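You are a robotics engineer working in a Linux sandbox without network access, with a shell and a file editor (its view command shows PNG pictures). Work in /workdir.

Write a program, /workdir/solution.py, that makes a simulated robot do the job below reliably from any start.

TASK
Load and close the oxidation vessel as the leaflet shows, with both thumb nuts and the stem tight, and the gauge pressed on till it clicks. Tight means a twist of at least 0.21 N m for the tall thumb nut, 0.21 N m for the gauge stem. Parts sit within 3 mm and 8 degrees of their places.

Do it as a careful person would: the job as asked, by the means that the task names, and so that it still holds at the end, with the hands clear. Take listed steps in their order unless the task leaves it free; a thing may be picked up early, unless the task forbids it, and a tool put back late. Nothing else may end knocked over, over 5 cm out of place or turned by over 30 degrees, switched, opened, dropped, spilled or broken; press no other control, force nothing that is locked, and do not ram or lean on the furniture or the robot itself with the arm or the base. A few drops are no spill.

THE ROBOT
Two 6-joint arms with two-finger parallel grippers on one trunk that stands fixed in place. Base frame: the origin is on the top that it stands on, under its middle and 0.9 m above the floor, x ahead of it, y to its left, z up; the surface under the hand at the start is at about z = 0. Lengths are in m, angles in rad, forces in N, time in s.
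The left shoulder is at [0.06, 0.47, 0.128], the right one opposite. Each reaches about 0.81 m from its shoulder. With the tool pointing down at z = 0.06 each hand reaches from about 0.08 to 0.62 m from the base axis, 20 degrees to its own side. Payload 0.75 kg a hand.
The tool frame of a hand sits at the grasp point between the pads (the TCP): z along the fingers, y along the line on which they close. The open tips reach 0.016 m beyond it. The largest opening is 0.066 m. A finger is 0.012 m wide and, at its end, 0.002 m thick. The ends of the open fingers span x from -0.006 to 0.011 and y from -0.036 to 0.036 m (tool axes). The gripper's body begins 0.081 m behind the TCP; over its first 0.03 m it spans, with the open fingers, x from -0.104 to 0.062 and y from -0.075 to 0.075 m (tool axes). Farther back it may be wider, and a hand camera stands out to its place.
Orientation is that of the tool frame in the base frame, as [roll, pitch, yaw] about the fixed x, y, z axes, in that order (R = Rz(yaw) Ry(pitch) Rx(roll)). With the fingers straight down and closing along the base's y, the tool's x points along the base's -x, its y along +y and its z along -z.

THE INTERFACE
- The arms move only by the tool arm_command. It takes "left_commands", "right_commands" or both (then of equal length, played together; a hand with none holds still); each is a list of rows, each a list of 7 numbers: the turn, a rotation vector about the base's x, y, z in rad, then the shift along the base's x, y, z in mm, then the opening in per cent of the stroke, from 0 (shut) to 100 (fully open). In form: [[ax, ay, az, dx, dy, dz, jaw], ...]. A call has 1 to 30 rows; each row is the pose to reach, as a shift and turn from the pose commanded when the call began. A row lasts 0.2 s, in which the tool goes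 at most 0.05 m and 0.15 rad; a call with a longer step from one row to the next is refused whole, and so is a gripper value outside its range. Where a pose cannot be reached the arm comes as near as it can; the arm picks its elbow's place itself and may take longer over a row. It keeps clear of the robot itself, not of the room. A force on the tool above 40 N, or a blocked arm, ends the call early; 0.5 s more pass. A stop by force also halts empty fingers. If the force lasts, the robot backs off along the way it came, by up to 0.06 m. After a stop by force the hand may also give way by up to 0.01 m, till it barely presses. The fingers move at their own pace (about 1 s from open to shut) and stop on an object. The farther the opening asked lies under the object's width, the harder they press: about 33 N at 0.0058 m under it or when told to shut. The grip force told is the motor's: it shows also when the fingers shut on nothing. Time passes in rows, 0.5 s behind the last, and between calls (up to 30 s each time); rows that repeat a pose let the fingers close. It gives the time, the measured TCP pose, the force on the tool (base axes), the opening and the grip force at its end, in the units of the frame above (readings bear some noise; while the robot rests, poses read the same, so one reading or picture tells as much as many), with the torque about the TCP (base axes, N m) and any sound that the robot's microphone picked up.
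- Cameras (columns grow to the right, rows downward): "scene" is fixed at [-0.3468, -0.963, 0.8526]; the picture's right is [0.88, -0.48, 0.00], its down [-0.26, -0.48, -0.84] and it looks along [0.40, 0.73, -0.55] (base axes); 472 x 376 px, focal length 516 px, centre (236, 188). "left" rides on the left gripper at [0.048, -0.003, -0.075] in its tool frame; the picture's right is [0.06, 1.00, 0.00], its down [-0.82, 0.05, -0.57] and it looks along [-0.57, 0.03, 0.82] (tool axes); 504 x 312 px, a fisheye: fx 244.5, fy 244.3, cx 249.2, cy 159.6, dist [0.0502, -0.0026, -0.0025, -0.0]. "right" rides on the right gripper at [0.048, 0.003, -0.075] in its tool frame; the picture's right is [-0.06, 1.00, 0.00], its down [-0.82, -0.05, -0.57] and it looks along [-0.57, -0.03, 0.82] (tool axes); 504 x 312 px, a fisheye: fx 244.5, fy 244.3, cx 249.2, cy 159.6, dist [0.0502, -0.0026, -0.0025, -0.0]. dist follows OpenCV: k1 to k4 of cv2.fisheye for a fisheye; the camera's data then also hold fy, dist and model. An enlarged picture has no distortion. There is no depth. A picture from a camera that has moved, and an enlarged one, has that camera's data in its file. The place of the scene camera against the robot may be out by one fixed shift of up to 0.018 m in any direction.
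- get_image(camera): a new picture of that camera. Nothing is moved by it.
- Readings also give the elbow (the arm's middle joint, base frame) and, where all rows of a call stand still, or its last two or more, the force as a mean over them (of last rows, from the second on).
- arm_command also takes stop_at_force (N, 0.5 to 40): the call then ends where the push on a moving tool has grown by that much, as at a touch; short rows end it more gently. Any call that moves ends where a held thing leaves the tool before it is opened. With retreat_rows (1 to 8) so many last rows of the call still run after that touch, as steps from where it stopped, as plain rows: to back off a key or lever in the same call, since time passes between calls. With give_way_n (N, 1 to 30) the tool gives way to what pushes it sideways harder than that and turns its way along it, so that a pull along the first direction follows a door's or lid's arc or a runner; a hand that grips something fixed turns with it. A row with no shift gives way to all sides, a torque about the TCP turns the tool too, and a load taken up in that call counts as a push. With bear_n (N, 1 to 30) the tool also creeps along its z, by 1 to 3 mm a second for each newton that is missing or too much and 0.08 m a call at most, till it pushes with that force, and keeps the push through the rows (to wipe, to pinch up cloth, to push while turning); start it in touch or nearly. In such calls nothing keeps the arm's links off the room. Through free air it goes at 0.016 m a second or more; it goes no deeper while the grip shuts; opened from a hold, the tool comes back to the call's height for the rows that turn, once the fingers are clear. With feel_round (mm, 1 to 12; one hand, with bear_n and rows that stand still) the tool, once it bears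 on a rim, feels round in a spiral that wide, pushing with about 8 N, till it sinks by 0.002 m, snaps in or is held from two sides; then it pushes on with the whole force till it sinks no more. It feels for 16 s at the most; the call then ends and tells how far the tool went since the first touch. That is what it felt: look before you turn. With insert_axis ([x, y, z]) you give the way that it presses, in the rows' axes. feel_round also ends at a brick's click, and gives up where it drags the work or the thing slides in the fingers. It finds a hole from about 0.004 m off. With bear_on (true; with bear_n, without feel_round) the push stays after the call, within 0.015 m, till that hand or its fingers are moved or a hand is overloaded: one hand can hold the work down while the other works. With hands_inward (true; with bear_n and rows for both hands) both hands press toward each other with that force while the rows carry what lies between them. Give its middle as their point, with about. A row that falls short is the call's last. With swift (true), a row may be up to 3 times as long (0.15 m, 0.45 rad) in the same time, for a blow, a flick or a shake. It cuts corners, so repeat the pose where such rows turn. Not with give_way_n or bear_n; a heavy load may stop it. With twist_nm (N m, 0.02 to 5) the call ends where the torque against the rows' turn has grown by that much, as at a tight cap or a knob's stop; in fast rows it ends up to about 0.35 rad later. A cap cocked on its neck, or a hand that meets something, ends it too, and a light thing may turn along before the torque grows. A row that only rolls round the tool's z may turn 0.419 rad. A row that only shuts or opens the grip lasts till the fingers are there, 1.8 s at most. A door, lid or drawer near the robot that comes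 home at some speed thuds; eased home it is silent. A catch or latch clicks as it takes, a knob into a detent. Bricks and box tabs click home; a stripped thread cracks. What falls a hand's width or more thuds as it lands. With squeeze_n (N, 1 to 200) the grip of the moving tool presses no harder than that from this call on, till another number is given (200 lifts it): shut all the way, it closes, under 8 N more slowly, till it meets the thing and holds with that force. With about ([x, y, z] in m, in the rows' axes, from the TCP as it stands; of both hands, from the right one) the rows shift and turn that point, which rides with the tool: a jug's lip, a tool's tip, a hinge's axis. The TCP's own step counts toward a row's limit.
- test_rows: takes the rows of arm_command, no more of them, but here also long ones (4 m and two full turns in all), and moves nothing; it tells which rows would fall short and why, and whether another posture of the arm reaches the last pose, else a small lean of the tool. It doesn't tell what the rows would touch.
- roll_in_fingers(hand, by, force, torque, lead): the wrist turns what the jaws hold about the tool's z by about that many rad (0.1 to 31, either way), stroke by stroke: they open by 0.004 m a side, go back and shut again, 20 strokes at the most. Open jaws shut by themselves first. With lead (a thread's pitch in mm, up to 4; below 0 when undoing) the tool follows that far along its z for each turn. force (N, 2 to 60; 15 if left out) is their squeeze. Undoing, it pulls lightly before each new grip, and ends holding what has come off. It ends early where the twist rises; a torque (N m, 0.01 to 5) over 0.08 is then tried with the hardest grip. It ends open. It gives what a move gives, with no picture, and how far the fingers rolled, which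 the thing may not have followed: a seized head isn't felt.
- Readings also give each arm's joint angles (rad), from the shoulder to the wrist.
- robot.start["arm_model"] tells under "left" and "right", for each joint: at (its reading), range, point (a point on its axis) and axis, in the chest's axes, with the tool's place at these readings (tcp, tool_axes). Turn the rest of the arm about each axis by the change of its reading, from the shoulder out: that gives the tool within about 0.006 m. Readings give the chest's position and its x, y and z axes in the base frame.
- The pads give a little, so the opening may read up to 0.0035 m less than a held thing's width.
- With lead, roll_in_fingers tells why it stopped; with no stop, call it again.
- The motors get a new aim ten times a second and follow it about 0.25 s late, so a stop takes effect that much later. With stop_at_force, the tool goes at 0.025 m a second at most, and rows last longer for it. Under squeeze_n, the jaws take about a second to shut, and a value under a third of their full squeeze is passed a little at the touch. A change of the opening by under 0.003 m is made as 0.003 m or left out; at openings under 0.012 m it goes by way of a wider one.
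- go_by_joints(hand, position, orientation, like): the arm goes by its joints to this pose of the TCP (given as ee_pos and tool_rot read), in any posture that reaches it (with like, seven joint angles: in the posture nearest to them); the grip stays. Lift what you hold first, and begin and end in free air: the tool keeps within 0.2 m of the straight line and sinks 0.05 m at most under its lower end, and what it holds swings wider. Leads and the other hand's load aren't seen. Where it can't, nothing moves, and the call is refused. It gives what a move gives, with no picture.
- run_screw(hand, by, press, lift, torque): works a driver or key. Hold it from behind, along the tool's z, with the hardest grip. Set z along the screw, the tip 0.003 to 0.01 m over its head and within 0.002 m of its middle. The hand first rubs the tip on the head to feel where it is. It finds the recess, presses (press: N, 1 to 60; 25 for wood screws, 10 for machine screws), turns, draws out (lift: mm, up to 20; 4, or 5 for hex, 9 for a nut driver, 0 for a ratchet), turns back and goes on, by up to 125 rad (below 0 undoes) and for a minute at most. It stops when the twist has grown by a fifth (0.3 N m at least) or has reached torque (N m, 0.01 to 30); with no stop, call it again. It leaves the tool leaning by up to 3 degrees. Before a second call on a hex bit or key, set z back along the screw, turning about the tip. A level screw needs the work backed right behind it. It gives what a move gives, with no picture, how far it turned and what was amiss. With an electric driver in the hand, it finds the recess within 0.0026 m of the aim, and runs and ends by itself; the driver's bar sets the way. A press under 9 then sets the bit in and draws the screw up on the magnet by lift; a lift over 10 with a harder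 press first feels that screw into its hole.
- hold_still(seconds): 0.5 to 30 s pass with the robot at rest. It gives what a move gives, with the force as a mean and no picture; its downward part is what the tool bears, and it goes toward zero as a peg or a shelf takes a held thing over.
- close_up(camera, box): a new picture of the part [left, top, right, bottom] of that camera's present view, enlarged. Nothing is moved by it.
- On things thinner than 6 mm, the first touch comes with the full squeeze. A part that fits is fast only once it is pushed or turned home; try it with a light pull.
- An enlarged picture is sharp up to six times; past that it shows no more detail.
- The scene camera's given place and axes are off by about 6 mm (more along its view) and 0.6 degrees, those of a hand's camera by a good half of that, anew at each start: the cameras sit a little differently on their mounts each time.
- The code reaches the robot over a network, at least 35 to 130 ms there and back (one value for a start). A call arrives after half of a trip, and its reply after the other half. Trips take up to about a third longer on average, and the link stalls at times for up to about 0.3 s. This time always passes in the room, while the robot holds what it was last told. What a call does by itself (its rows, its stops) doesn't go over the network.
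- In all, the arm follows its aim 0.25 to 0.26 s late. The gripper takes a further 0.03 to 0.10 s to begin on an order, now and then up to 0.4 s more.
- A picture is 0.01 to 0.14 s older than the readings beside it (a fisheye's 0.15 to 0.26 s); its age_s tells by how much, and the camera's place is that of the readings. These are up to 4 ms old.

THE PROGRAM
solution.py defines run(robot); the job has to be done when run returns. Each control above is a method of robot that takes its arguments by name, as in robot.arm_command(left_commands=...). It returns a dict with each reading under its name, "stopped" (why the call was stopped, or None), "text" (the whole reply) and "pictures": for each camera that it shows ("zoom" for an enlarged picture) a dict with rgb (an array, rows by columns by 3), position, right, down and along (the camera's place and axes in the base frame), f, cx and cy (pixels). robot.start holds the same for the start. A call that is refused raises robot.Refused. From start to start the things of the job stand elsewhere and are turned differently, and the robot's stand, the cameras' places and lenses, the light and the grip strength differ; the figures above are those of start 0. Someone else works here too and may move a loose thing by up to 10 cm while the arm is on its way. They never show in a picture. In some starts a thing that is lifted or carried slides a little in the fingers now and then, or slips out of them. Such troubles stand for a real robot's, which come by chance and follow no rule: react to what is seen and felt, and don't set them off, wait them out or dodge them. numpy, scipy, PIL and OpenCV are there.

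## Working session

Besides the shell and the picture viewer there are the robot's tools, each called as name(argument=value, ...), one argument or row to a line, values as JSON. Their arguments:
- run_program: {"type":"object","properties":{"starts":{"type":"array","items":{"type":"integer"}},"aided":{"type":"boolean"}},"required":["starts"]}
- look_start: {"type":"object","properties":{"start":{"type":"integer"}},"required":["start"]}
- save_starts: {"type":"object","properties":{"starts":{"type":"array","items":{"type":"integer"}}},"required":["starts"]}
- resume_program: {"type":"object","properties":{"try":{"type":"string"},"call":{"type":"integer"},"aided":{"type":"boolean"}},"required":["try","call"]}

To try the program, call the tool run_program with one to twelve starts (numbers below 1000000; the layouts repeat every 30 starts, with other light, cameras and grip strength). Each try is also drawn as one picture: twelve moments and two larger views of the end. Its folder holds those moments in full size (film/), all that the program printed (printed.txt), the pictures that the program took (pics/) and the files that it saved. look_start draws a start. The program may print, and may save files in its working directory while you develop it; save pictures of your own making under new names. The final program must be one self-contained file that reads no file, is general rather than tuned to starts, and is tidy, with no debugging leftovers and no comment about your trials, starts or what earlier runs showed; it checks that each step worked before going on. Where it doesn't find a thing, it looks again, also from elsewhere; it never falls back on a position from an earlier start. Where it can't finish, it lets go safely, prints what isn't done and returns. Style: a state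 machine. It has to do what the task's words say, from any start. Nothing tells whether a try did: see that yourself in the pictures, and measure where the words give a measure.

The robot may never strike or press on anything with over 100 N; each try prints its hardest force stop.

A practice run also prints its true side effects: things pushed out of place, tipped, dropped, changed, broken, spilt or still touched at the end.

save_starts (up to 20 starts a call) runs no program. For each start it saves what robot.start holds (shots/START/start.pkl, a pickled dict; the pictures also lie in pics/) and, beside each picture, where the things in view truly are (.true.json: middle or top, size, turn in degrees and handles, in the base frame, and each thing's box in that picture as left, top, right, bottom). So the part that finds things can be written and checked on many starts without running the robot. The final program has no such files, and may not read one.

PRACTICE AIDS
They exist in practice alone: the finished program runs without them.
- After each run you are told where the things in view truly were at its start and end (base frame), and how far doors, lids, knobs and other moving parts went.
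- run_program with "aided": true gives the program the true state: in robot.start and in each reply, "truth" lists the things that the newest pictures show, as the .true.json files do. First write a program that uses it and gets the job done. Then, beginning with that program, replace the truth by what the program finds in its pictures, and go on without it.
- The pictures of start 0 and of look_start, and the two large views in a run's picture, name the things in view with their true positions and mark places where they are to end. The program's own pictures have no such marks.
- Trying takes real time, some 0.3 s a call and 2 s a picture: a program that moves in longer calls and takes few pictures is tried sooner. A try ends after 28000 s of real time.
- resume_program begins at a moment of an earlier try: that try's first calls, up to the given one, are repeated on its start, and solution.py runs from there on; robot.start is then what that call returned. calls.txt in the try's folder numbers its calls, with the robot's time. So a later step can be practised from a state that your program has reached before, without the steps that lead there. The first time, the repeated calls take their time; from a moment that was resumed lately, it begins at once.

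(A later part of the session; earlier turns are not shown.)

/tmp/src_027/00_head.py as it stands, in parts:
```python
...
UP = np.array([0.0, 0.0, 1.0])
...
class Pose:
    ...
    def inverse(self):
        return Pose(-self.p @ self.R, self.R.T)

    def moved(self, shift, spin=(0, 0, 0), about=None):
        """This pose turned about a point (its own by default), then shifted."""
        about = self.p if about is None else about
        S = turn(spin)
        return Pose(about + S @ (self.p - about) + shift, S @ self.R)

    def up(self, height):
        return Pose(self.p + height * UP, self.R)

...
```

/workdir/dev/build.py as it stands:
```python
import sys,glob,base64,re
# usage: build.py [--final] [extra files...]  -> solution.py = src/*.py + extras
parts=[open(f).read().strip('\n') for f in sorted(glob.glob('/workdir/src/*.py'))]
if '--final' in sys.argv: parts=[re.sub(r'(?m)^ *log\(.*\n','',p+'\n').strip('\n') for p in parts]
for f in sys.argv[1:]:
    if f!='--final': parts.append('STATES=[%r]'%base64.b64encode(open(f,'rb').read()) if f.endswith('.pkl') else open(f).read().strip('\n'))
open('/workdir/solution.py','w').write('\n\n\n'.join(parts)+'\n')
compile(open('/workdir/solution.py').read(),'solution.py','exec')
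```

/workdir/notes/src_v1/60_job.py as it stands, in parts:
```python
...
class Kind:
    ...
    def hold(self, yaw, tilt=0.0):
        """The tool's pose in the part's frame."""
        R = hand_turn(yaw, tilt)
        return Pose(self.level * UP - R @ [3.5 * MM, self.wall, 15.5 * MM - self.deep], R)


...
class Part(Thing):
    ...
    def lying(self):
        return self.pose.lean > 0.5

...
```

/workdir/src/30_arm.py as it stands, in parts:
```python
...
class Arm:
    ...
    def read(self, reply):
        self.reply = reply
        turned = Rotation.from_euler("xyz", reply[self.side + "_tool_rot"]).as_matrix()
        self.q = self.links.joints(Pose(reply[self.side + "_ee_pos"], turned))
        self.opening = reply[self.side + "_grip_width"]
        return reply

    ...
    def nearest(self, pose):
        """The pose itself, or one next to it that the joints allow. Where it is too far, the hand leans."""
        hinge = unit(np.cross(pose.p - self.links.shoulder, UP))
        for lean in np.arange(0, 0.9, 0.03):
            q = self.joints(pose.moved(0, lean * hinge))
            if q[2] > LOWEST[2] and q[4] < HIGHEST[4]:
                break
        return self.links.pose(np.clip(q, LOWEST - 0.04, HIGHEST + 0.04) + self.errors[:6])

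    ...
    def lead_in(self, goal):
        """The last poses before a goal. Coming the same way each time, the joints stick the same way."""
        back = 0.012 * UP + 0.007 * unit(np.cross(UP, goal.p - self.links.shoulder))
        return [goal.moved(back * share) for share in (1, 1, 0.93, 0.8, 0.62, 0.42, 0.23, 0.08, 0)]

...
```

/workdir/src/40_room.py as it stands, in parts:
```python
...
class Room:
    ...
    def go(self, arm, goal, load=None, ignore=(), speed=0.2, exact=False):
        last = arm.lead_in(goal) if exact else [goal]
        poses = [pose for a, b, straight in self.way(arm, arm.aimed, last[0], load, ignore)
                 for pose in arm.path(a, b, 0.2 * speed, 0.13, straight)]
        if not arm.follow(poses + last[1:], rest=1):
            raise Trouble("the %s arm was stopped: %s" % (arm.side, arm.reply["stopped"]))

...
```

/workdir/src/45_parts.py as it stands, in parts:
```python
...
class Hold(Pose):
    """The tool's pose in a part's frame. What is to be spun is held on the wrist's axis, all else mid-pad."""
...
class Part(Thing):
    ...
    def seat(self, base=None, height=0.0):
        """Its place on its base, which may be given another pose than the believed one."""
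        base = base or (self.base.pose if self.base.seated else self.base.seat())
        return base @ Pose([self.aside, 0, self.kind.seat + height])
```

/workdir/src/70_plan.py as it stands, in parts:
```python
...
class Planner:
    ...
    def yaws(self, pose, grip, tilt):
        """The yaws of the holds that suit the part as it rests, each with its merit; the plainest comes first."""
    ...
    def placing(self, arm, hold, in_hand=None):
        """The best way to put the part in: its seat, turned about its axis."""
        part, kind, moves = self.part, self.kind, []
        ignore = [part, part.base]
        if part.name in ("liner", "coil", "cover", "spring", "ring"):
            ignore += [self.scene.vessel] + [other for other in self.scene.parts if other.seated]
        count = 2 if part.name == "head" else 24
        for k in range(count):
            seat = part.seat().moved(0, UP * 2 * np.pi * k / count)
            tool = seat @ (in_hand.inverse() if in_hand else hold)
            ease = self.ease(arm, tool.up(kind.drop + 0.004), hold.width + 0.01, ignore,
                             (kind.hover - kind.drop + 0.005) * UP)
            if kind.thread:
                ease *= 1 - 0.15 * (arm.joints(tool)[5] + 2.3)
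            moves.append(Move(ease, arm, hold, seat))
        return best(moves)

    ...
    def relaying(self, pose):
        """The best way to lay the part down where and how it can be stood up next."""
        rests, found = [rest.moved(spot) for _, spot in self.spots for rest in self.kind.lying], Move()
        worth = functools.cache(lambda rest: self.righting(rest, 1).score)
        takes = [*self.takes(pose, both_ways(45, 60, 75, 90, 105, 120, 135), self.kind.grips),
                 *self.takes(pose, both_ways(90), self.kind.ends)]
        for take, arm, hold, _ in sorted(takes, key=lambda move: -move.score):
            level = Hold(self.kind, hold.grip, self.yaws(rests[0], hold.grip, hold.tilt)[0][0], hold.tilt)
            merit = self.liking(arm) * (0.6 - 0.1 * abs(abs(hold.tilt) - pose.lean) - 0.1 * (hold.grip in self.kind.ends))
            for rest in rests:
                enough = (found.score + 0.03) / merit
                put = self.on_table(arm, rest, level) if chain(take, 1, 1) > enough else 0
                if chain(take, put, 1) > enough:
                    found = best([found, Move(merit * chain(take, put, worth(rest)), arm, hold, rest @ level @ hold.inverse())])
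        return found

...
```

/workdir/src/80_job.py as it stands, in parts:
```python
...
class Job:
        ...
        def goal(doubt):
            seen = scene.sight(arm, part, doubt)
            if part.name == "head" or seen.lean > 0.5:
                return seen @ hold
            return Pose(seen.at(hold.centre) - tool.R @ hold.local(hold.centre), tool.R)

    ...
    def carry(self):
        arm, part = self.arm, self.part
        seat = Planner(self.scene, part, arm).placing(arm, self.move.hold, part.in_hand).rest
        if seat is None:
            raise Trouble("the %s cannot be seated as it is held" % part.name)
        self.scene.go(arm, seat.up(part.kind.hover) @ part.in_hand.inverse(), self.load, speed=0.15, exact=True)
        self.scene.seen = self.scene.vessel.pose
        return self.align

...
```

```bash
cd /workdir && cat > /tmp/sub.py <<'EOF'
def sub(f,a,b,n=1):
    f='/workdir/src/'+f if '/' not in f else f
    s=open(f).read(); assert a in s,(f,a); open(f,'w').write(s.replace(a,b,n))
EOF
python3 - <<'EOF'
exec(open('/tmp/sub.py').read())
sub('70_plan.py',"(kind.hover - kind.drop + 0.005) * UP)","(kind.entry - kind.seat - kind.drop + 0.002) * UP)")
sub('70_plan.py',"""            level = Hold(self.kind, hold.grip, self.yaws(rests[0], hold.grip, hold.tilt)[0][0], hold.tilt)""","""            level = Hold(self.kind, hold.grip, self.yaws(self.kind.lying[0], hold.grip, hold.tilt)[0][0], hold.tilt)""")
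sub('30_arm.py',"for lean in np.arange(0, 0.9, 0.03):","for lean in np.arange(0, 0.9, 0.01):")
sub('30_arm.py',"return [goal.moved(back * share) for share in (1, 1, 0.93, 0.8, 0.62, 0.42, 0.23, 0.08, 0)]",
"return [self.nearest(goal.moved(back * share)) for share in (1, 1, 0.93, 0.8, 0.62, 0.42, 0.23, 0.08)] + [goal]")
sub('80_job.py',"""        self.scene.go(arm, seat.up(part.kind.hover) @ part.in_hand.inverse(), self.load, speed=0.15, exact=True)
""","""        over = arm.nearest(seat.up(part.kind.hover) @ part.in_hand.inverse())
        self.scene.go(arm, over, self.load, speed=0.15, exact=True)
""")
EOF
export OMP_NUM_THREADS=1 OPENBLAS_NUM_THREADS=1; (timeout 570 python3 dev/mock.py - 2 4 12 14 20 28 > /tmp/m1.txt 2>&1 &  timeout 570 python3 dev/mock.py - 17 21 27 25 9 23 > /tmp/m2.txt 2>&1; wait); cat /tmp/m1.txt /tmp/m2.txt | uniq -c
```

```text
      1 == 2 The vessel is loaded and closed.
      1    sim 877 s, 394 moves, 152 pics, cpu 30
      1 == 4 The vessel is loaded and closed.
      1    sim 913 s, 402 moves, 152 pics, cpu 32
      1 == 12 The vessel is loaded and closed.
      1    sim 882 s, 403 moves, 157 pics, cpu 35
      1 == 14 The vessel is loaded and closed.
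      1    sim 912 s, 413 moves, 162 pics, cpu 45
      1 == 20 The vessel is loaded and closed.
      1    sim 824 s, 375 moves, 147 pics, cpu 33
      1 == 28 The vessel is loaded and closed.
      1    sim 895 s, 401 moves, 152 pics, cpu 30
      1 == 17 [way set_down stem 0.005 ] The vessel is loaded and closed.
      1    sim 904 s, 407 moves, 157 pics, cpu 31
      1 == 21 [way set_down stem 0.005 ] The vessel is loaded and closed.
      1    sim 898 s, 405 moves, 157 pics, cpu 44
      1 == 27 The vessel is loaded and closed.
      1    sim 820 s, 383 moves, 152 pics, cpu 21
      1 == 25 [way set_down stem 0.0 ] The vessel is loaded and closed.
      1    sim 876 s, 395 moves, 152 pics, cpu 31
      1 == 9 The vessel is loaded and closed.
      1    sim 833 s, 381 moves, 147 pics, cpu 22
      1 == 23 The vessel is loaded and closed.
      1    sim 839 s, 393 moves, 157 pics, cpu 36
```

```bash
cd /workdir && cat exp/e21.py | head -40; ls runs/027_start48/cp | tail -12; W=200 dev/lg 027_start48 400 460 "approach|f[0-9][0-9][0-9]_" | tail -30
```

```text
def prepare(job):
    arm=job.arm; S=arm.side; sc=job.scene; part=job.part; part.seated=True; part.pose=part.seat()
    def rep(tag,q0=None):
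        log(tag,'turned %.1f'%np.degrees(arm.q[5]-(q0 or 0)),'stop',bool(arm.reply['stopped']),'Mz',arm.reply[S+'_moment'][2],'F',arm.reply[S+'_wrist_force'],'knob in tool',arm.pose.local(DEV['axis']+.035*UP)*1000,'op %.1f'%(arm.opening*1000),arm.reply[S+'_grip_force'],[t[3] for t in tz('nut')])
    def regrip(level,x,q5):
        arm.open_to(0.044,squeeze_n=200); arm.spin(q5-arm.q[5])
        for k in range(2):
            seat=sc.sight(arm,part,3*MM); R=swing(arm.pose.axis,-UP)@arm.pose.R
            arm.approach(Pose(seat.p+level*MM*UP-R@[x*MM,0,15.5*MM],R),.8*MM,3)
        DEV['axis']=sc.sight(arm,part,2*MM).p
        arm.open_to(0,squeeze_n=200); rep('== level %s x %s'%(level,x),arm.q[5])
    def roll(angle,rate,**o):
        axis=arm.links.pose(arm.order(arm.aim)).axis; q0=arm.q[5]; n=min(30,int(abs(angle)/rate)+1)
        arm.read(arm.robot.arm_command(**{S+'_commands':[[*(axis*a).tolist(),0,0,0,0] for a in np.linspace(0,angle,n+1)[1:]]},**o))
        arm.aim=np.r_[arm.aim[:5],arm.q[5]]
        if arm.reply['stopped']: arm.aim=arm.q
        rep('roll %.2f rate %.2f %s'%(angle,rate,o),q0)
    regrip(29,.5,-2.4); roll(2.6,.2)
    log(arm.reply['text'])
    for level,x,rate,tw in [(29,3.5,.03,.22),(29,3.5,.03,.3),(29,3.5,.03,.4),(33,3.5,.03,.4),(24,3.5,.03,.4),(29,3.5,.1,.4),(29,6,.03,.4),(29,.5,.03,.4)]:
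        regrip(level,x,-1.0); roll(.9 if tw<.35 else .5,rate,twist_nm=tw)
        arm.read(arm.robot.hold_still(seconds=3)); rep('still',arm.q[5])
    log(arm.reply['text'])
    DEV['until']=lambda job,name:True
0524_align_stem.pkl
0538_insert_stem.pkl
0540_screw_stem.pkl
0566_tighten_stem.pkl
0569_recover_stem.pkl
0572_plan_stem.pkl
0572_reach_stem.pkl
0581_lift_stem.pkl
0583_recover_stem.pkl
0586_find_stem.pkl
0621_plan_stem.pkl
0621_recover_stem.pkl
[433 821] stroke 2.5325 [292.06 55.3 152.52] 0.0269 [0.14, -0.01, 0.09] [2.4, -4.7, 0.7]
[438 832] stroke 1.7088 [291.69 55.93 145.13] 0.0269 [0.12, 0.01, 0.1] [3.8, -6.2, 1.1]
[443 844] stroke 0.8867 [291.86 55.5 151.21] 0.0269 [0.0, -0.05, 0.07] [2.9, -4.3, -2.5]
[448 854] stroke 0.2035 [292.38 55.48 144.73] 0.0269 [-0.17, -0.04, 0.09] [1.5, -4.4, 1.1]
[448 854] STATE tighten nut left
[451 930] twist None 4.136 4 [295.13 52.69 124.38] [-1.09 0.9 1.06 0.09 1.46 3.05]
[452 997] twist None 0.803 3 [297.51 52.82 132.55] [-1.09 0.9 1.03 0.09 1.49 2.68]
[453 1051] STOP roll_in_fingers the twist at the wrist rose to the torque asked for
[453 1051] twist the twist at the wrist rose to the torque asked for 0.349 2 [291.31 52.73 128.55] [-1.1 0.9 1.03 0.1 1.5 0.86]
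[453 1051] STATE release nut left
[456 1055] STATE check nut left
[457 1055] inspect nut 0.4256 [-0.7 0.56 -2.9 ] 0.6555
[457 1055] TRUTH check nut [([0.29, 0.182, 0.122], 0, 0.102, -95.0), ([0.29, 0.058, 0.122], 0, 0.102, -131.0)]
[457 1055] STATE plan nut left
[457 1055] PLAN 0.99 left (27.8, 34, 4) tilt 0 [-0.92 1.31 1.57 0.06 1.31 -2.22] None
[457 1055] STATE reach nut left
 File "solution.py", line 1825, in run
 try: job.run()
 ~~~~~~~^^
 File "solution.py", line 1411, in run
 self.state = self.state()
 ~~~~~~~~~~^^
 File "solution.py", line 1812, in watched
 try: nxt=state(self)
 ~~~~~^^^^^^
 File "solution.py", line 1728, in recover
 arm.open_to(self.move.hold.opening, squeeze_n=200)
 ^^^^^^^^^^^^^^^^^^^^^^
AttributeError: 'NoneType' object has no attribute 'opening'
```

```bash
cd /workdir && cat > exp/e22.py <<'EOF'
def prepare(job):
    job.failed=None
    for p in job.scene.parts: p.rests=0; p.twists_left=2 if p.kind.thread else 0
    part=job.part; part.seated=True; part.pose=part.seat(); part.in_hand=None
    job.state=job.release
EOF
python3 dev/build.py exp/hooks.py runs/027_start48/cp/0448_tighten_nut.pkl exp/e22.py
```

```text
(no output)
```

resume_program(
  try="027_start48",
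  call=448,
  aided=true,
)

```text
start 48: the program ran to its end; ended at 1612 s after 444 calls; force stops 0; side effects: none; picture: runs/030_start48/film.png
truly, at the start (base frame, m): glass liner middle [0.323, 0.198, 0.042], turned 58.0 degrees; copper coil middle [0.375, 0.352, 0.037], turned -168.0 degrees; white liner cover middle [0.398, 0.161, 0.009], turned -2.0 degrees; hold-down spring middle [0.186, 0.163, 0.008], turned -103.0 degrees; black seal ring middle [0.22, 0.446, 0.018], turned -101.0 degrees; steel vessel head middle [0.353, -0.063, 0.025], turned -39.0 degrees; steel washer middle [0.207, 0.377, 0.017], turned -101.0 degrees; steel washer middle [0.198, 0.328, 0.017], turned -101.0 degrees; copper gasket middle [0.205, -0.055, 0.017], turned -86.0 degrees; tall thumb nut middle [0.293, -0.108, 0.012], turned -149.0 degrees; tall thumb nut middle [0.392, 0.051, 0.012], turned -11.0 degrees; gauge stem middle [0.086, 0.059, 0.012], turned 117.0 degrees; pressure gauge middle [0.154, -0.246, 0.02], turned 84.0 degrees; peg board middle [0.204, -0.043, 0.011], turned -86.0 degrees; rib board middle [0.209, 0.387, 0.008], turned -101.0 degrees; leaflet middle [0.6, 0.039, 0.133], turned -83.0 degrees
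truly, at the end (base frame, m): black seal ring middle [0.29, 0.119, 0.09], turned 97.0 degrees; steel vessel head middle [0.29, 0.12, 0.117], turned -90.0 degrees; steel washer middle [0.291, 0.058, 0.101], turned 170.0 degrees; copper gasket middle [0.291, 0.12, 0.133], turned 34.0 degrees; tall thumb nut middle [0.29, 0.182, 0.122], turned -174.0 degrees; tall thumb nut middle [0.29, 0.058, 0.122], turned -139.0 degrees; gauge stem middle [0.29, 0.12, 0.164], turned -60.0 degrees; pressure gauge middle [0.29, 0.12, 0.204], turned 25.0 degrees; steel ball pot middle [0.307, -0.502, 0.016], turned -78.0 degrees; black ball cup middle [0.2, -0.5, 0.006], turned -90.0 degrees; rib board middle [0.209, 0.387, 0.008], turned -101.0 degrees; bronze thrust disc middle [0.2, -0.6, 0.005], turned -90.0 degrees; leaflet middle [0.549, -0.65, 0.133], turned -90.0 degrees
press: the gauge does not click
insert: the gauge does not go in
insert: the gauge does not go in
reach: the gauge is not where it was
press: the gauge does not click
carry: the right arm was stopped: stopped in row 11 (right hand): the held thing left the tool; the commanded pose is now the measured one
find: the gauge is not to be seen
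find: the gauge is not to be seen
find: the gauge is not to be seen
Not done: gauge
```

```bash
cd /workdir; W=220 dev/lg 030_start48 448 700 "approach|f[0-9][0-9][0-9]_|STATE (release|check|plan|lift)" | head -170
```

```text
[452 858] inspect nut 0.4857 [-0.14 -0.65 0.57] 0.3017
[452 858] TRUTH check nut [([0.29, 0.182, 0.122], 0, 0.102, -110.0), ([0.29, 0.058, 0.122], 0, 0.102, 54.0)]
[452 858] PLAN 0.97 left (27.8, 34, 4) tilt 0 [-1.07 0.97 1.09 0.06 1.46 -2.12] None
[452 858] STATE reach nut left
[456 870] inspect nut 0.4825 [-0.82 -0.59 0.94] 0.9403
[460 880] inspect nut 0.4371 [-0.49 -0.61 0.98] 0.4272
[460 880] grasp miss [-0.61 0.4 19.67] 0.0161
[462 882] inspect nut 0.4615 [-0.7 -0.34 0.44] 0.5002
[462 882] grasp miss [-0.31 -0. -1.16]
[462 882] TRUTH reach nut [([0.29, 0.182, 0.122], 0, 0.102, -110.0), ([0.29, 0.058, 0.122], 0, 0.102, 54.0)]
[462 882] STATE tighten nut left
[464 886] stroke 0.1515 0.1403 [294.83 58.38 143.03] 0.0261 [3.7, -4.4, 1.3] [-110.0, 36.0]
[465 886] stroke 0.1276 0.15 [295.14 58.09 142.93] 0.0261 [3.3, -4.5, 0.0] [-110.0, 27.0]
[466 887] stroke 0.1038 0.1398 [295.16 57.59 142.84] 0.0261 [4.6, -6.2, 0.5] [-110.0, 18.0]
[467 888] stroke 0.0807 0.1487 [295.37 57.21 142.73] 0.0261 [4.1, -6.1, 1.0] [-110.0, 10.0]
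[468 889] stroke 0.0561 0.1483 [295.38 56.71 142.73] 0.0261 [6.0, -8.5, 3.0] [-110.0, 1.0]
[469 890] stroke 0.0326 0.1082 [295.39 56.22 142.62] 0.0265 [5.9, -10.1, 4.0] [-110.0, -8.0]
[470 892] stroke 0.009 0.0891 [295.5 55.81 142.65] 0.0265 [5.1, -8.3, 0.2] [-110.0, -16.0]
[471 892] stroke -0.0153 0.1104 [295.42 55.31 142.66] 0.0265 [4.8, -8.6, 0.9] [-110.0, -25.0]
[472 894] stroke -0.0382 0.1358 [295.33 54.72 142.76] 0.0265 [5.1, -7.4, -0.2] [-110.0, -33.0]
[473 894] stroke -0.0627 0.0958 [295.03 54.22 142.66] 0.0265 [4.1, -9.0, 0.9] [-110.0, -42.0]
[474 896] stroke -0.0864 0.1075 [294.74 54.12 142.77] 0.0265 [5.9, -9.7, 2.1] [-110.0, -51.0]
[475 896] stroke -0.1106 0.0865 [294.34 53.82 142.78] 0.0265 [5.5, -9.9, 2.2] [-110.0, -60.0]
[476 898] stroke -0.1347 0.0943 [293.75 53.61 142.8 ] 0.0265 [6.2, -10.8, 4.9] [-110.0, -69.0]
[477 899] stroke -0.1581 0.0801 [293.25 53.4 142.72] 0.0265 [5.1, -9.8, 2.6] [-110.0, -77.0]
[478 900] stroke -0.1819 0.0871 [292.96 53.1 142.62] 0.0265 [3.3, -7.0, 2.0] [-110.0, -86.0]
[479 901] stroke -0.2064 0.1196 [292.46 53.08 142.65] 0.0265 [4.2, -9.6, 3.3] [-110.0, -95.0]
[480 902] stroke -0.2301 0.0577 [292.05 53.07 142.66] 0.0265 [3.8, -6.5, 1.5] [-110.0, -103.0]
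[481 903] stroke -0.2539 0.1285 [291.55 53.17 142.56] 0.0265 [4.3, -11.0, 6.9] [-110.0, -112.0]
[482 904] stroke -0.2775 0.1463 [291.14 53.56 142.68] 0.0265 [2.3, -5.4, 0.4] [-110.0, -120.0]
[483 905] stroke -0.301 0.2263 [290.73 53.74 142.59] 0.0265 [2.7, -8.7, 5.0] [-109.0, -129.0]
[484 906] stroke -0.324 0.4333 [290.33 53.73 142.3 ] 0.0265 [2.0, -5.7, 1.9] [-108.0, -137.0]
[485 907] stroke -0.3474 0.4825 [290.61 54.83 142.39] 0.0265 [2.7, -6.3, 2.0] [-107.0, -141.0]
[489 911] inspect nut 0.3852 [-0.14 -0.37 0.37] 0.0574
[489 911] TRUTH check nut [([0.29, 0.182, 0.122], 0, 0.102, -107.0), ([0.29, 0.058, 0.122], 0, 0.102, -142.0)]
[489 911] PLAN 0.99 left (27.8, 34, 4) tilt 0 [-0.91 1.32 1.58 0.06 1.31 -2.21] None
[489 911] STATE reach nut left
[493 922] inspect nut 0.5016 [-0.62 -0.03 0.2 ] 0.685
[495 926] inspect nut 0.491 [0.23 -0.78 -0.22] 0.5393
[495 926] grasp miss [0.27 0.31 13.74] 0.0161
[497 928] inspect nut 0.5138 [1.67 -0.75 -2.07] 1.1458
[497 928] grasp miss [0.37 -0.08 0.86]
[497 928] TRUTH reach nut [([0.29, 0.182, 0.122], 0, 0.102, -107.0), ([0.29, 0.058, 0.122], 0, 0.102, -142.0)]
[497 928] STATE tighten nut left
[499 932] stroke 0.1523 0.1699 [293.7 182.75 147.72] 0.0265 [5.2, -3.1, 1.8] [-124.0, -142.0]
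[500 933] stroke 0.1286 0.1898 [294.01 182.46 147.72] 0.0265 [4.3, -2.4, 2.5] [-133.0, -142.0]
[501 934] stroke 0.1051 0.26 [294.53 181.97 147.71] 0.0265 [5.2, -3.7, 2.6] [-141.0, -141.0]
[502 935] stroke 0.0814 0.1603 [294.83 181.59 147.7 ] 0.0265 [3.2, -3.4, 2.3] [-149.0, -141.0]
[503 936] stroke 0.0576 0.22 [295.03 181.28 147.61] 0.0265 [2.6, -3.7, 1.8] [-158.0, -141.0]
[504 937] stroke 0.0345 0.3898 [295.25 180.79 147.51] 0.0265 [4.2, -5.3, 0.0] [-166.0, -140.0]
[505 938] stroke 0.0107 0.3198 [295.15 180.39 147.62] 0.0265 [5.3, -6.7, 1.4] [-174.0, -140.0]
[509 942] inspect nut 0.5206 [0.14 -0.37 -0.64] 0.4936
[509 942] TRUTH check nut [([0.29, 0.182, 0.122], 0, 0.102, -175.0), ([0.29, 0.058, 0.122], 0, 0.102, -140.0)]
[509 942] PLAN 0.97 left (27.8, 34, 4) tilt 0 [-1.07 0.97 1.09 0.06 1.46 -2.12] None
[509 942] STATE reach nut left
[512 948] inspect nut 0.4498 [0.9 0.02 -2.71] 1.3652
[514 952] inspect nut 0.4645 [0.84 0.02 -0.71] 1.5018
[514 952] grasp miss [-0.34 0.7 17.27] 0.0161
[516 954] inspect nut 0.4494 [-0.56 0.08 -0.21] 0.3339
[516 954] grasp miss [-1.31 -0.47 1.22]
[516 954] TRUTH reach nut [([0.29, 0.182, 0.122], 0, 0.102, -175.0), ([0.29, 0.058, 0.122], 0, 0.102, -140.0)]
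[516 954] STATE tighten nut left
[518 957] stroke -0.3689 0.3898 [294.01 58.15 145.49] 0.0265 [0.1, -0.2, 0.7] [-175.0, -140.0]
[519 958] stroke -0.3908 0.4801 [295.11 58.47 145.36] 0.0265 [1.2, 1.0, -0.1] [-175.0, -140.0]
[520 959] stroke -0.4148 0.4101 [296.31 58.89 145.42] 0.0265 [3.0, -0.2, 1.4] [-175.0, -140.0]
[524 963] inspect nut 0.4761 [-0.28 0.26 0.2 ] 0.4287
[524 963] TRUTH check nut [([0.29, 0.182, 0.122], 0, 0.102, -175.0), ([0.29, 0.058, 0.122], 0, 0.102, -140.0)]
[524 963] PLAN 0.99 left (27.8, 34, 4) tilt 0 [-0.91 1.32 1.58 0.06 1.31 -2.21] None
[524 963] STATE reach nut left
[527 969] inspect nut 0.4835 [0.6 0.17 -0.43] 1.0054
[529 973] inspect nut 0.4892 [0.64 -0.43 -0.3 ] 1.1008
[529 973] grasp miss [0.36 -0.86 13.06] 0.0161
[531 975] inspect nut 0.5294 [1.63 -0.45 -2.29] 1.2171
[531 975] grasp miss [-0.87 -0.55 1.09]
[531 975] TRUTH reach nut [([0.29, 0.182, 0.122], 0, 0.102, -175.0), ([0.29, 0.058, 0.122], 0, 0.102, -140.0)]
[531 975] STATE tighten nut left
[533 978] stroke -0.0095 0.2102 [292.9 182.11 147.56] 0.0265 [3.6, -1.0, 6.4] [179.0, -140.0]
[534 979] stroke -0.0333 0.2598 [293.39 182.44 147.52] 0.0265 [4.2, -2.5, 4.8] [173.0, -140.0]
[535 980] stroke -0.057 0.2499 [294.01 182.53 147.54] 0.0265 [3.3, -3.1, 4.4] [170.0, -140.0]
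[536 981] stroke -0.0805 0.4799 [295.21 183.16 147.5 ] 0.0261 [3.5, -2.7, 0.2] [167.0, -140.0]
[540 984] inspect nut 0.4682 [-0.18 -0.28 -0.17] 0.3754
[540 984] TRUTH check nut [([0.29, 0.182, 0.122], 0, 0.102, 167.0), ([0.29, 0.058, 0.122], 0, 0.102, -140.0)]
[540 984] PLAN 0.82 left (24, 1, 3.5) tilt 0 [-1.33 0.6 0.85 0.06 1.33 1.77] None
[540 984] STATE reach gasket left
[546 1000] grasp miss [-1.25 0.21 11.47] 0.0105
[548 1002] grasp miss [-0.33 -0.46 -0.45]
[548 1002] TRUTH reach gasket [([0.205, -0.055, 0.017], 0, 0.016, -86.0)]
[549 1003] closed 0.023 18.0
[551 1004] held 0.023 [3.39 0.34 10.59] [0.5 -0.81 -0.31]
[551 1004] STATE carry gasket left
[552 1011] STATE align gasket left
[553 1011] miss [-0.51 0. -11.49] [-2.11 -0.52 -0. ]
[557 1021] miss [-0.26 -0.18 0.35] [0.4 0.19 0. ]
[557 1021] STATE insert gasket left
[559 1023] lowered [-0.42 0.08 4.89] wanted 3.5 1.4659 [0.3, -0.6, 6.7]
[559 1023] TRUTH insert gasket [([0.29, 0.121, 0.139], 2, 0.137, 34.0)]
[563 1028] inspect gasket 0.8364 [-0.08 -0.8 -1.06] 0.6374
[563 1028] TRUTH check gasket [([0.291, 0.12, 0.133], 0, 0.132, 34.0)]
[563 1028] PLAN 0.60 left (18.5, 54, 4) tilt 52 [-1.83 1.19 2.21 1.76 0.55 -2.36] (array([140. , 144.59, 0. ]), (0.0))
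[563 1028] STATE reach stem left
[568 1042] grasp miss [0.74 -0.59 22.66] 0.0225
[570 1043] grasp miss [-1.37 -0.76 -0.5 ]
[570 1043] TRUTH reach stem [([0.086, 0.059, 0.012], 96, -0.005, 117.0)]
[571 1045] closed 0.0179 30.5
[573 1046] held 0.0179 [3.22 0.34 10.99] [0.62 1.44 0.45]
[573 1046] STATE set_down stem left
[576 1054] setting [0.14 0.14 0.03] 0.7176
[577 1056] set [0.14 0.14 0. ] 0.4329
[580 1060] PLAN 0.97 left (27.6, 10, 4) tilt 0 [-1.37 1.21 1.91 0.06 0.87 -0.05] None
[580 1060] STATE reach stem left
[585 1071] grasp miss [-0.95 0.83 61.94] 0.0625
[587 1073] grasp miss [-1.66 1.4 1.96]
[588 1074] TRUTH reach stem [([0.133, 0.144, 0.031], 0, 0.0, -180.0)]
[589 1075] closed 0.0269 31.1
[591 1077] held 0.0269 [-2.2 0.24 10.8 ] [0.02 0.69 0.15]
[591 1077] STATE carry stem left
[593 1085] STATE align stem left
[594 1085] miss [-3.89 0.38 -9.77] [-0.86 -0.19 0. ]
[598 1094] miss [-0.97 -0.56 -1.17] [0.29 0.38 0. ]
[600 1097] miss [0.03 0.08 0.48] [-0.21 0. 0. ]
[600 1097] STATE insert stem left
[602 1099] lowered [0.32 0.39 5.53] wanted 6.0 1.5204 [0.6, 0.7, 10.3]
[602 1099] TRUTH insert stem [([0.29, 0.12, 0.17], 0, 0.14, -43.0)]
[602 1099] STATE screw stem left
[603 1104] stroke 3.2588 0.0499 [293.75 117.12 157.17] 0.0269 [1.0, 0.7, 6.6] [52.0]
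[608 1114] stroke 2.4336 0.0591 [293.14 117.52 151.45] 0.0273 [1.9, -0.7, -0.4] [120.0]
[613 1123] stroke 1.6087 0.1117 [292.95 117.52 149.76] 0.0273 [3.2, -0.2, 3.1] [-173.0]
[618 1133] stroke 0.7842 0.0801 [293.17 117.12 148.76] 0.0273 [1.2, 0.7, 1.8] [-105.0]
[623 1142] stroke 0.1035 0.0947 [292.94 118.23 147.32] 0.0273 [1.6, 0.8, 2.6] [14.0]
[627 1146] inspect stem 0.5936 [-0.08 -0.12 1.03] 0.4615
[627 1146] TRUTH check stem [([0.29, 0.12, 0.165], 0, 0.134, 14.0)]
[627 1146] PLAN 0.97 left (27.6, 10, 4) tilt 0 [-1. 1.16 1.34 0.06 1.39 -2.3 ] None
[627 1146] STATE reach stem left
[631 1159] inspect stem 0.6373 [-0.09 -0.05 1.32] 0.7565
[633 1164] inspect stem 0.5959 [0.13 -0.1 0.88] 1.0144
[633 1164] grasp miss [0.32 -0.13 61.01] 0.0625
[635 1168] inspect stem 0.567 [0.41 -0.06 -0.62] 0.5785
[635 1168] grasp miss [-0.68 0.24 1.7 ]
[636 1170] TRUTH reach stem [([0.29, 0.12, 0.165], 0, 0.134, 14.0)]
[636 1170] STATE tighten stem left
[638 1172] stroke 0.0814 0.0801 [293.42 120.94 153.23] 0.0269 [1.6, -0.9, 0.4] [8.0]
[639 1173] stroke 0.0576 0.0603 [293.83 120.65 153.01] 0.0269 [1.5, -1.7, 1.5] [0.0]
[640 1174] stroke 0.0341 0.0802 [294.23 120.46 152.81] 0.0269 [2.1, -2.2, 3.2] [-8.0]
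[641 1175] stroke 0.0092 0.0991 [294.55 120.18 152.7 ] 0.0269 [3.3, -3.8, -0.7] [-17.0]
[642 1176] stroke -0.0145 0.0904 [294.76 119.79 152.6 ] 0.0269 [3.1, -4.6, 4.1] [-25.0]
[643 1177] stroke -0.0382 0.1201 [295.08 119.4 152.39] 0.0269 [3.9, -4.4, 4.1] [-33.0]
[644 1178] stroke -0.0614 0.1578 [295.19 119. 152.4 ] 0.0269 [5.0, -6.9, 0.9] [-41.0]
[645 1179] stroke -0.0849 0.2781 [295. 118.49 152.43] 0.0269 [4.9, -7.3, 0.8] [-48.0]
[646 1180] stroke -0.1083 0.3801 [294.21 118.17 152.27] 0.0273 [2.6, -6.3, 2.5] [-52.0]
[647 1181] stroke -0.1338 0.2183 [293.21 117.97 151.97] 0.0273 [4.1, -6.0, 2.1] [-52.0]
[651 1185] inspect stem 0.5448 [-0.12 -0.24 0.46] 0.5951
[651 1185] TRUTH check stem [([0.29, 0.12, 0.164], 0, 0.134, -52.0)]
[651 1185] PLAN 0.97 left (27.6, 10, 4) tilt 0 [-1. 1.16 1.34 0.06 1.39 -2.3 ] None
[651 1185] STATE reach stem left
[654 1193] inspect stem 0.6195 [-0.13 0.08 0.94] 0.6514
[656 1198] inspect stem 0.58 [0.05 -0.12 0.74] 0.9878
[656 1198] grasp miss [0.14 0.26 63.47] 0.0625
[658 1202] inspect stem 0.5423 [0.44 0.02 -0.92] 0.656
[658 1202] grasp miss [-0.21 0.2 0.31]
[658 1202] TRUTH reach stem [([0.29, 0.12, 0.164], 0, 0.134, -52.0)]
[658 1202] STATE tighten stem left
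[660 1206] stroke -0.1543 0.3892 [293.69 121.96 153.88] 0.0269 [0.8, 1.6, -1.2] [-52.0]
[661 1207] stroke -0.179 0.2195 [294.69 122.46 153.57] 0.0273 [2.4, 0.0, 1.0] [-52.0]
[662 1208] stroke -0.203 0.2077 [295.5 122.3 153.22] 0.0269 [4.2, -1.8, -0.1] [-52.0]
[663 1209] stroke -0.2257 0.3477 [296.72 122.6 153.03] 0.0273 [4.1, -2.1, 1.0] [-52.0]
[664 1210] stroke -0.2504 0.2107 [297.64 121.82 153.02] 0.0273 [3.3, -3.8, 2.2] [-52.0]
[665 1211] stroke -0.2728 0.4309 [298.17 121.24 153.02] 0.0269 [6.0, -3.7, -1.2] [-52.0]
[669 1215] inspect stem 0.5876 [0.06 -0.11 0.81] 0.3086
[669 1215] TRUTH check stem [([0.29, 0.12, 0.164], 0, 0.134, -52.0)]
[670 1220] PLAN 0.49 right (52, 29, 6) tilt -45 [0.57 1.36 2.35 0.88 1.03 -2.43] None
```

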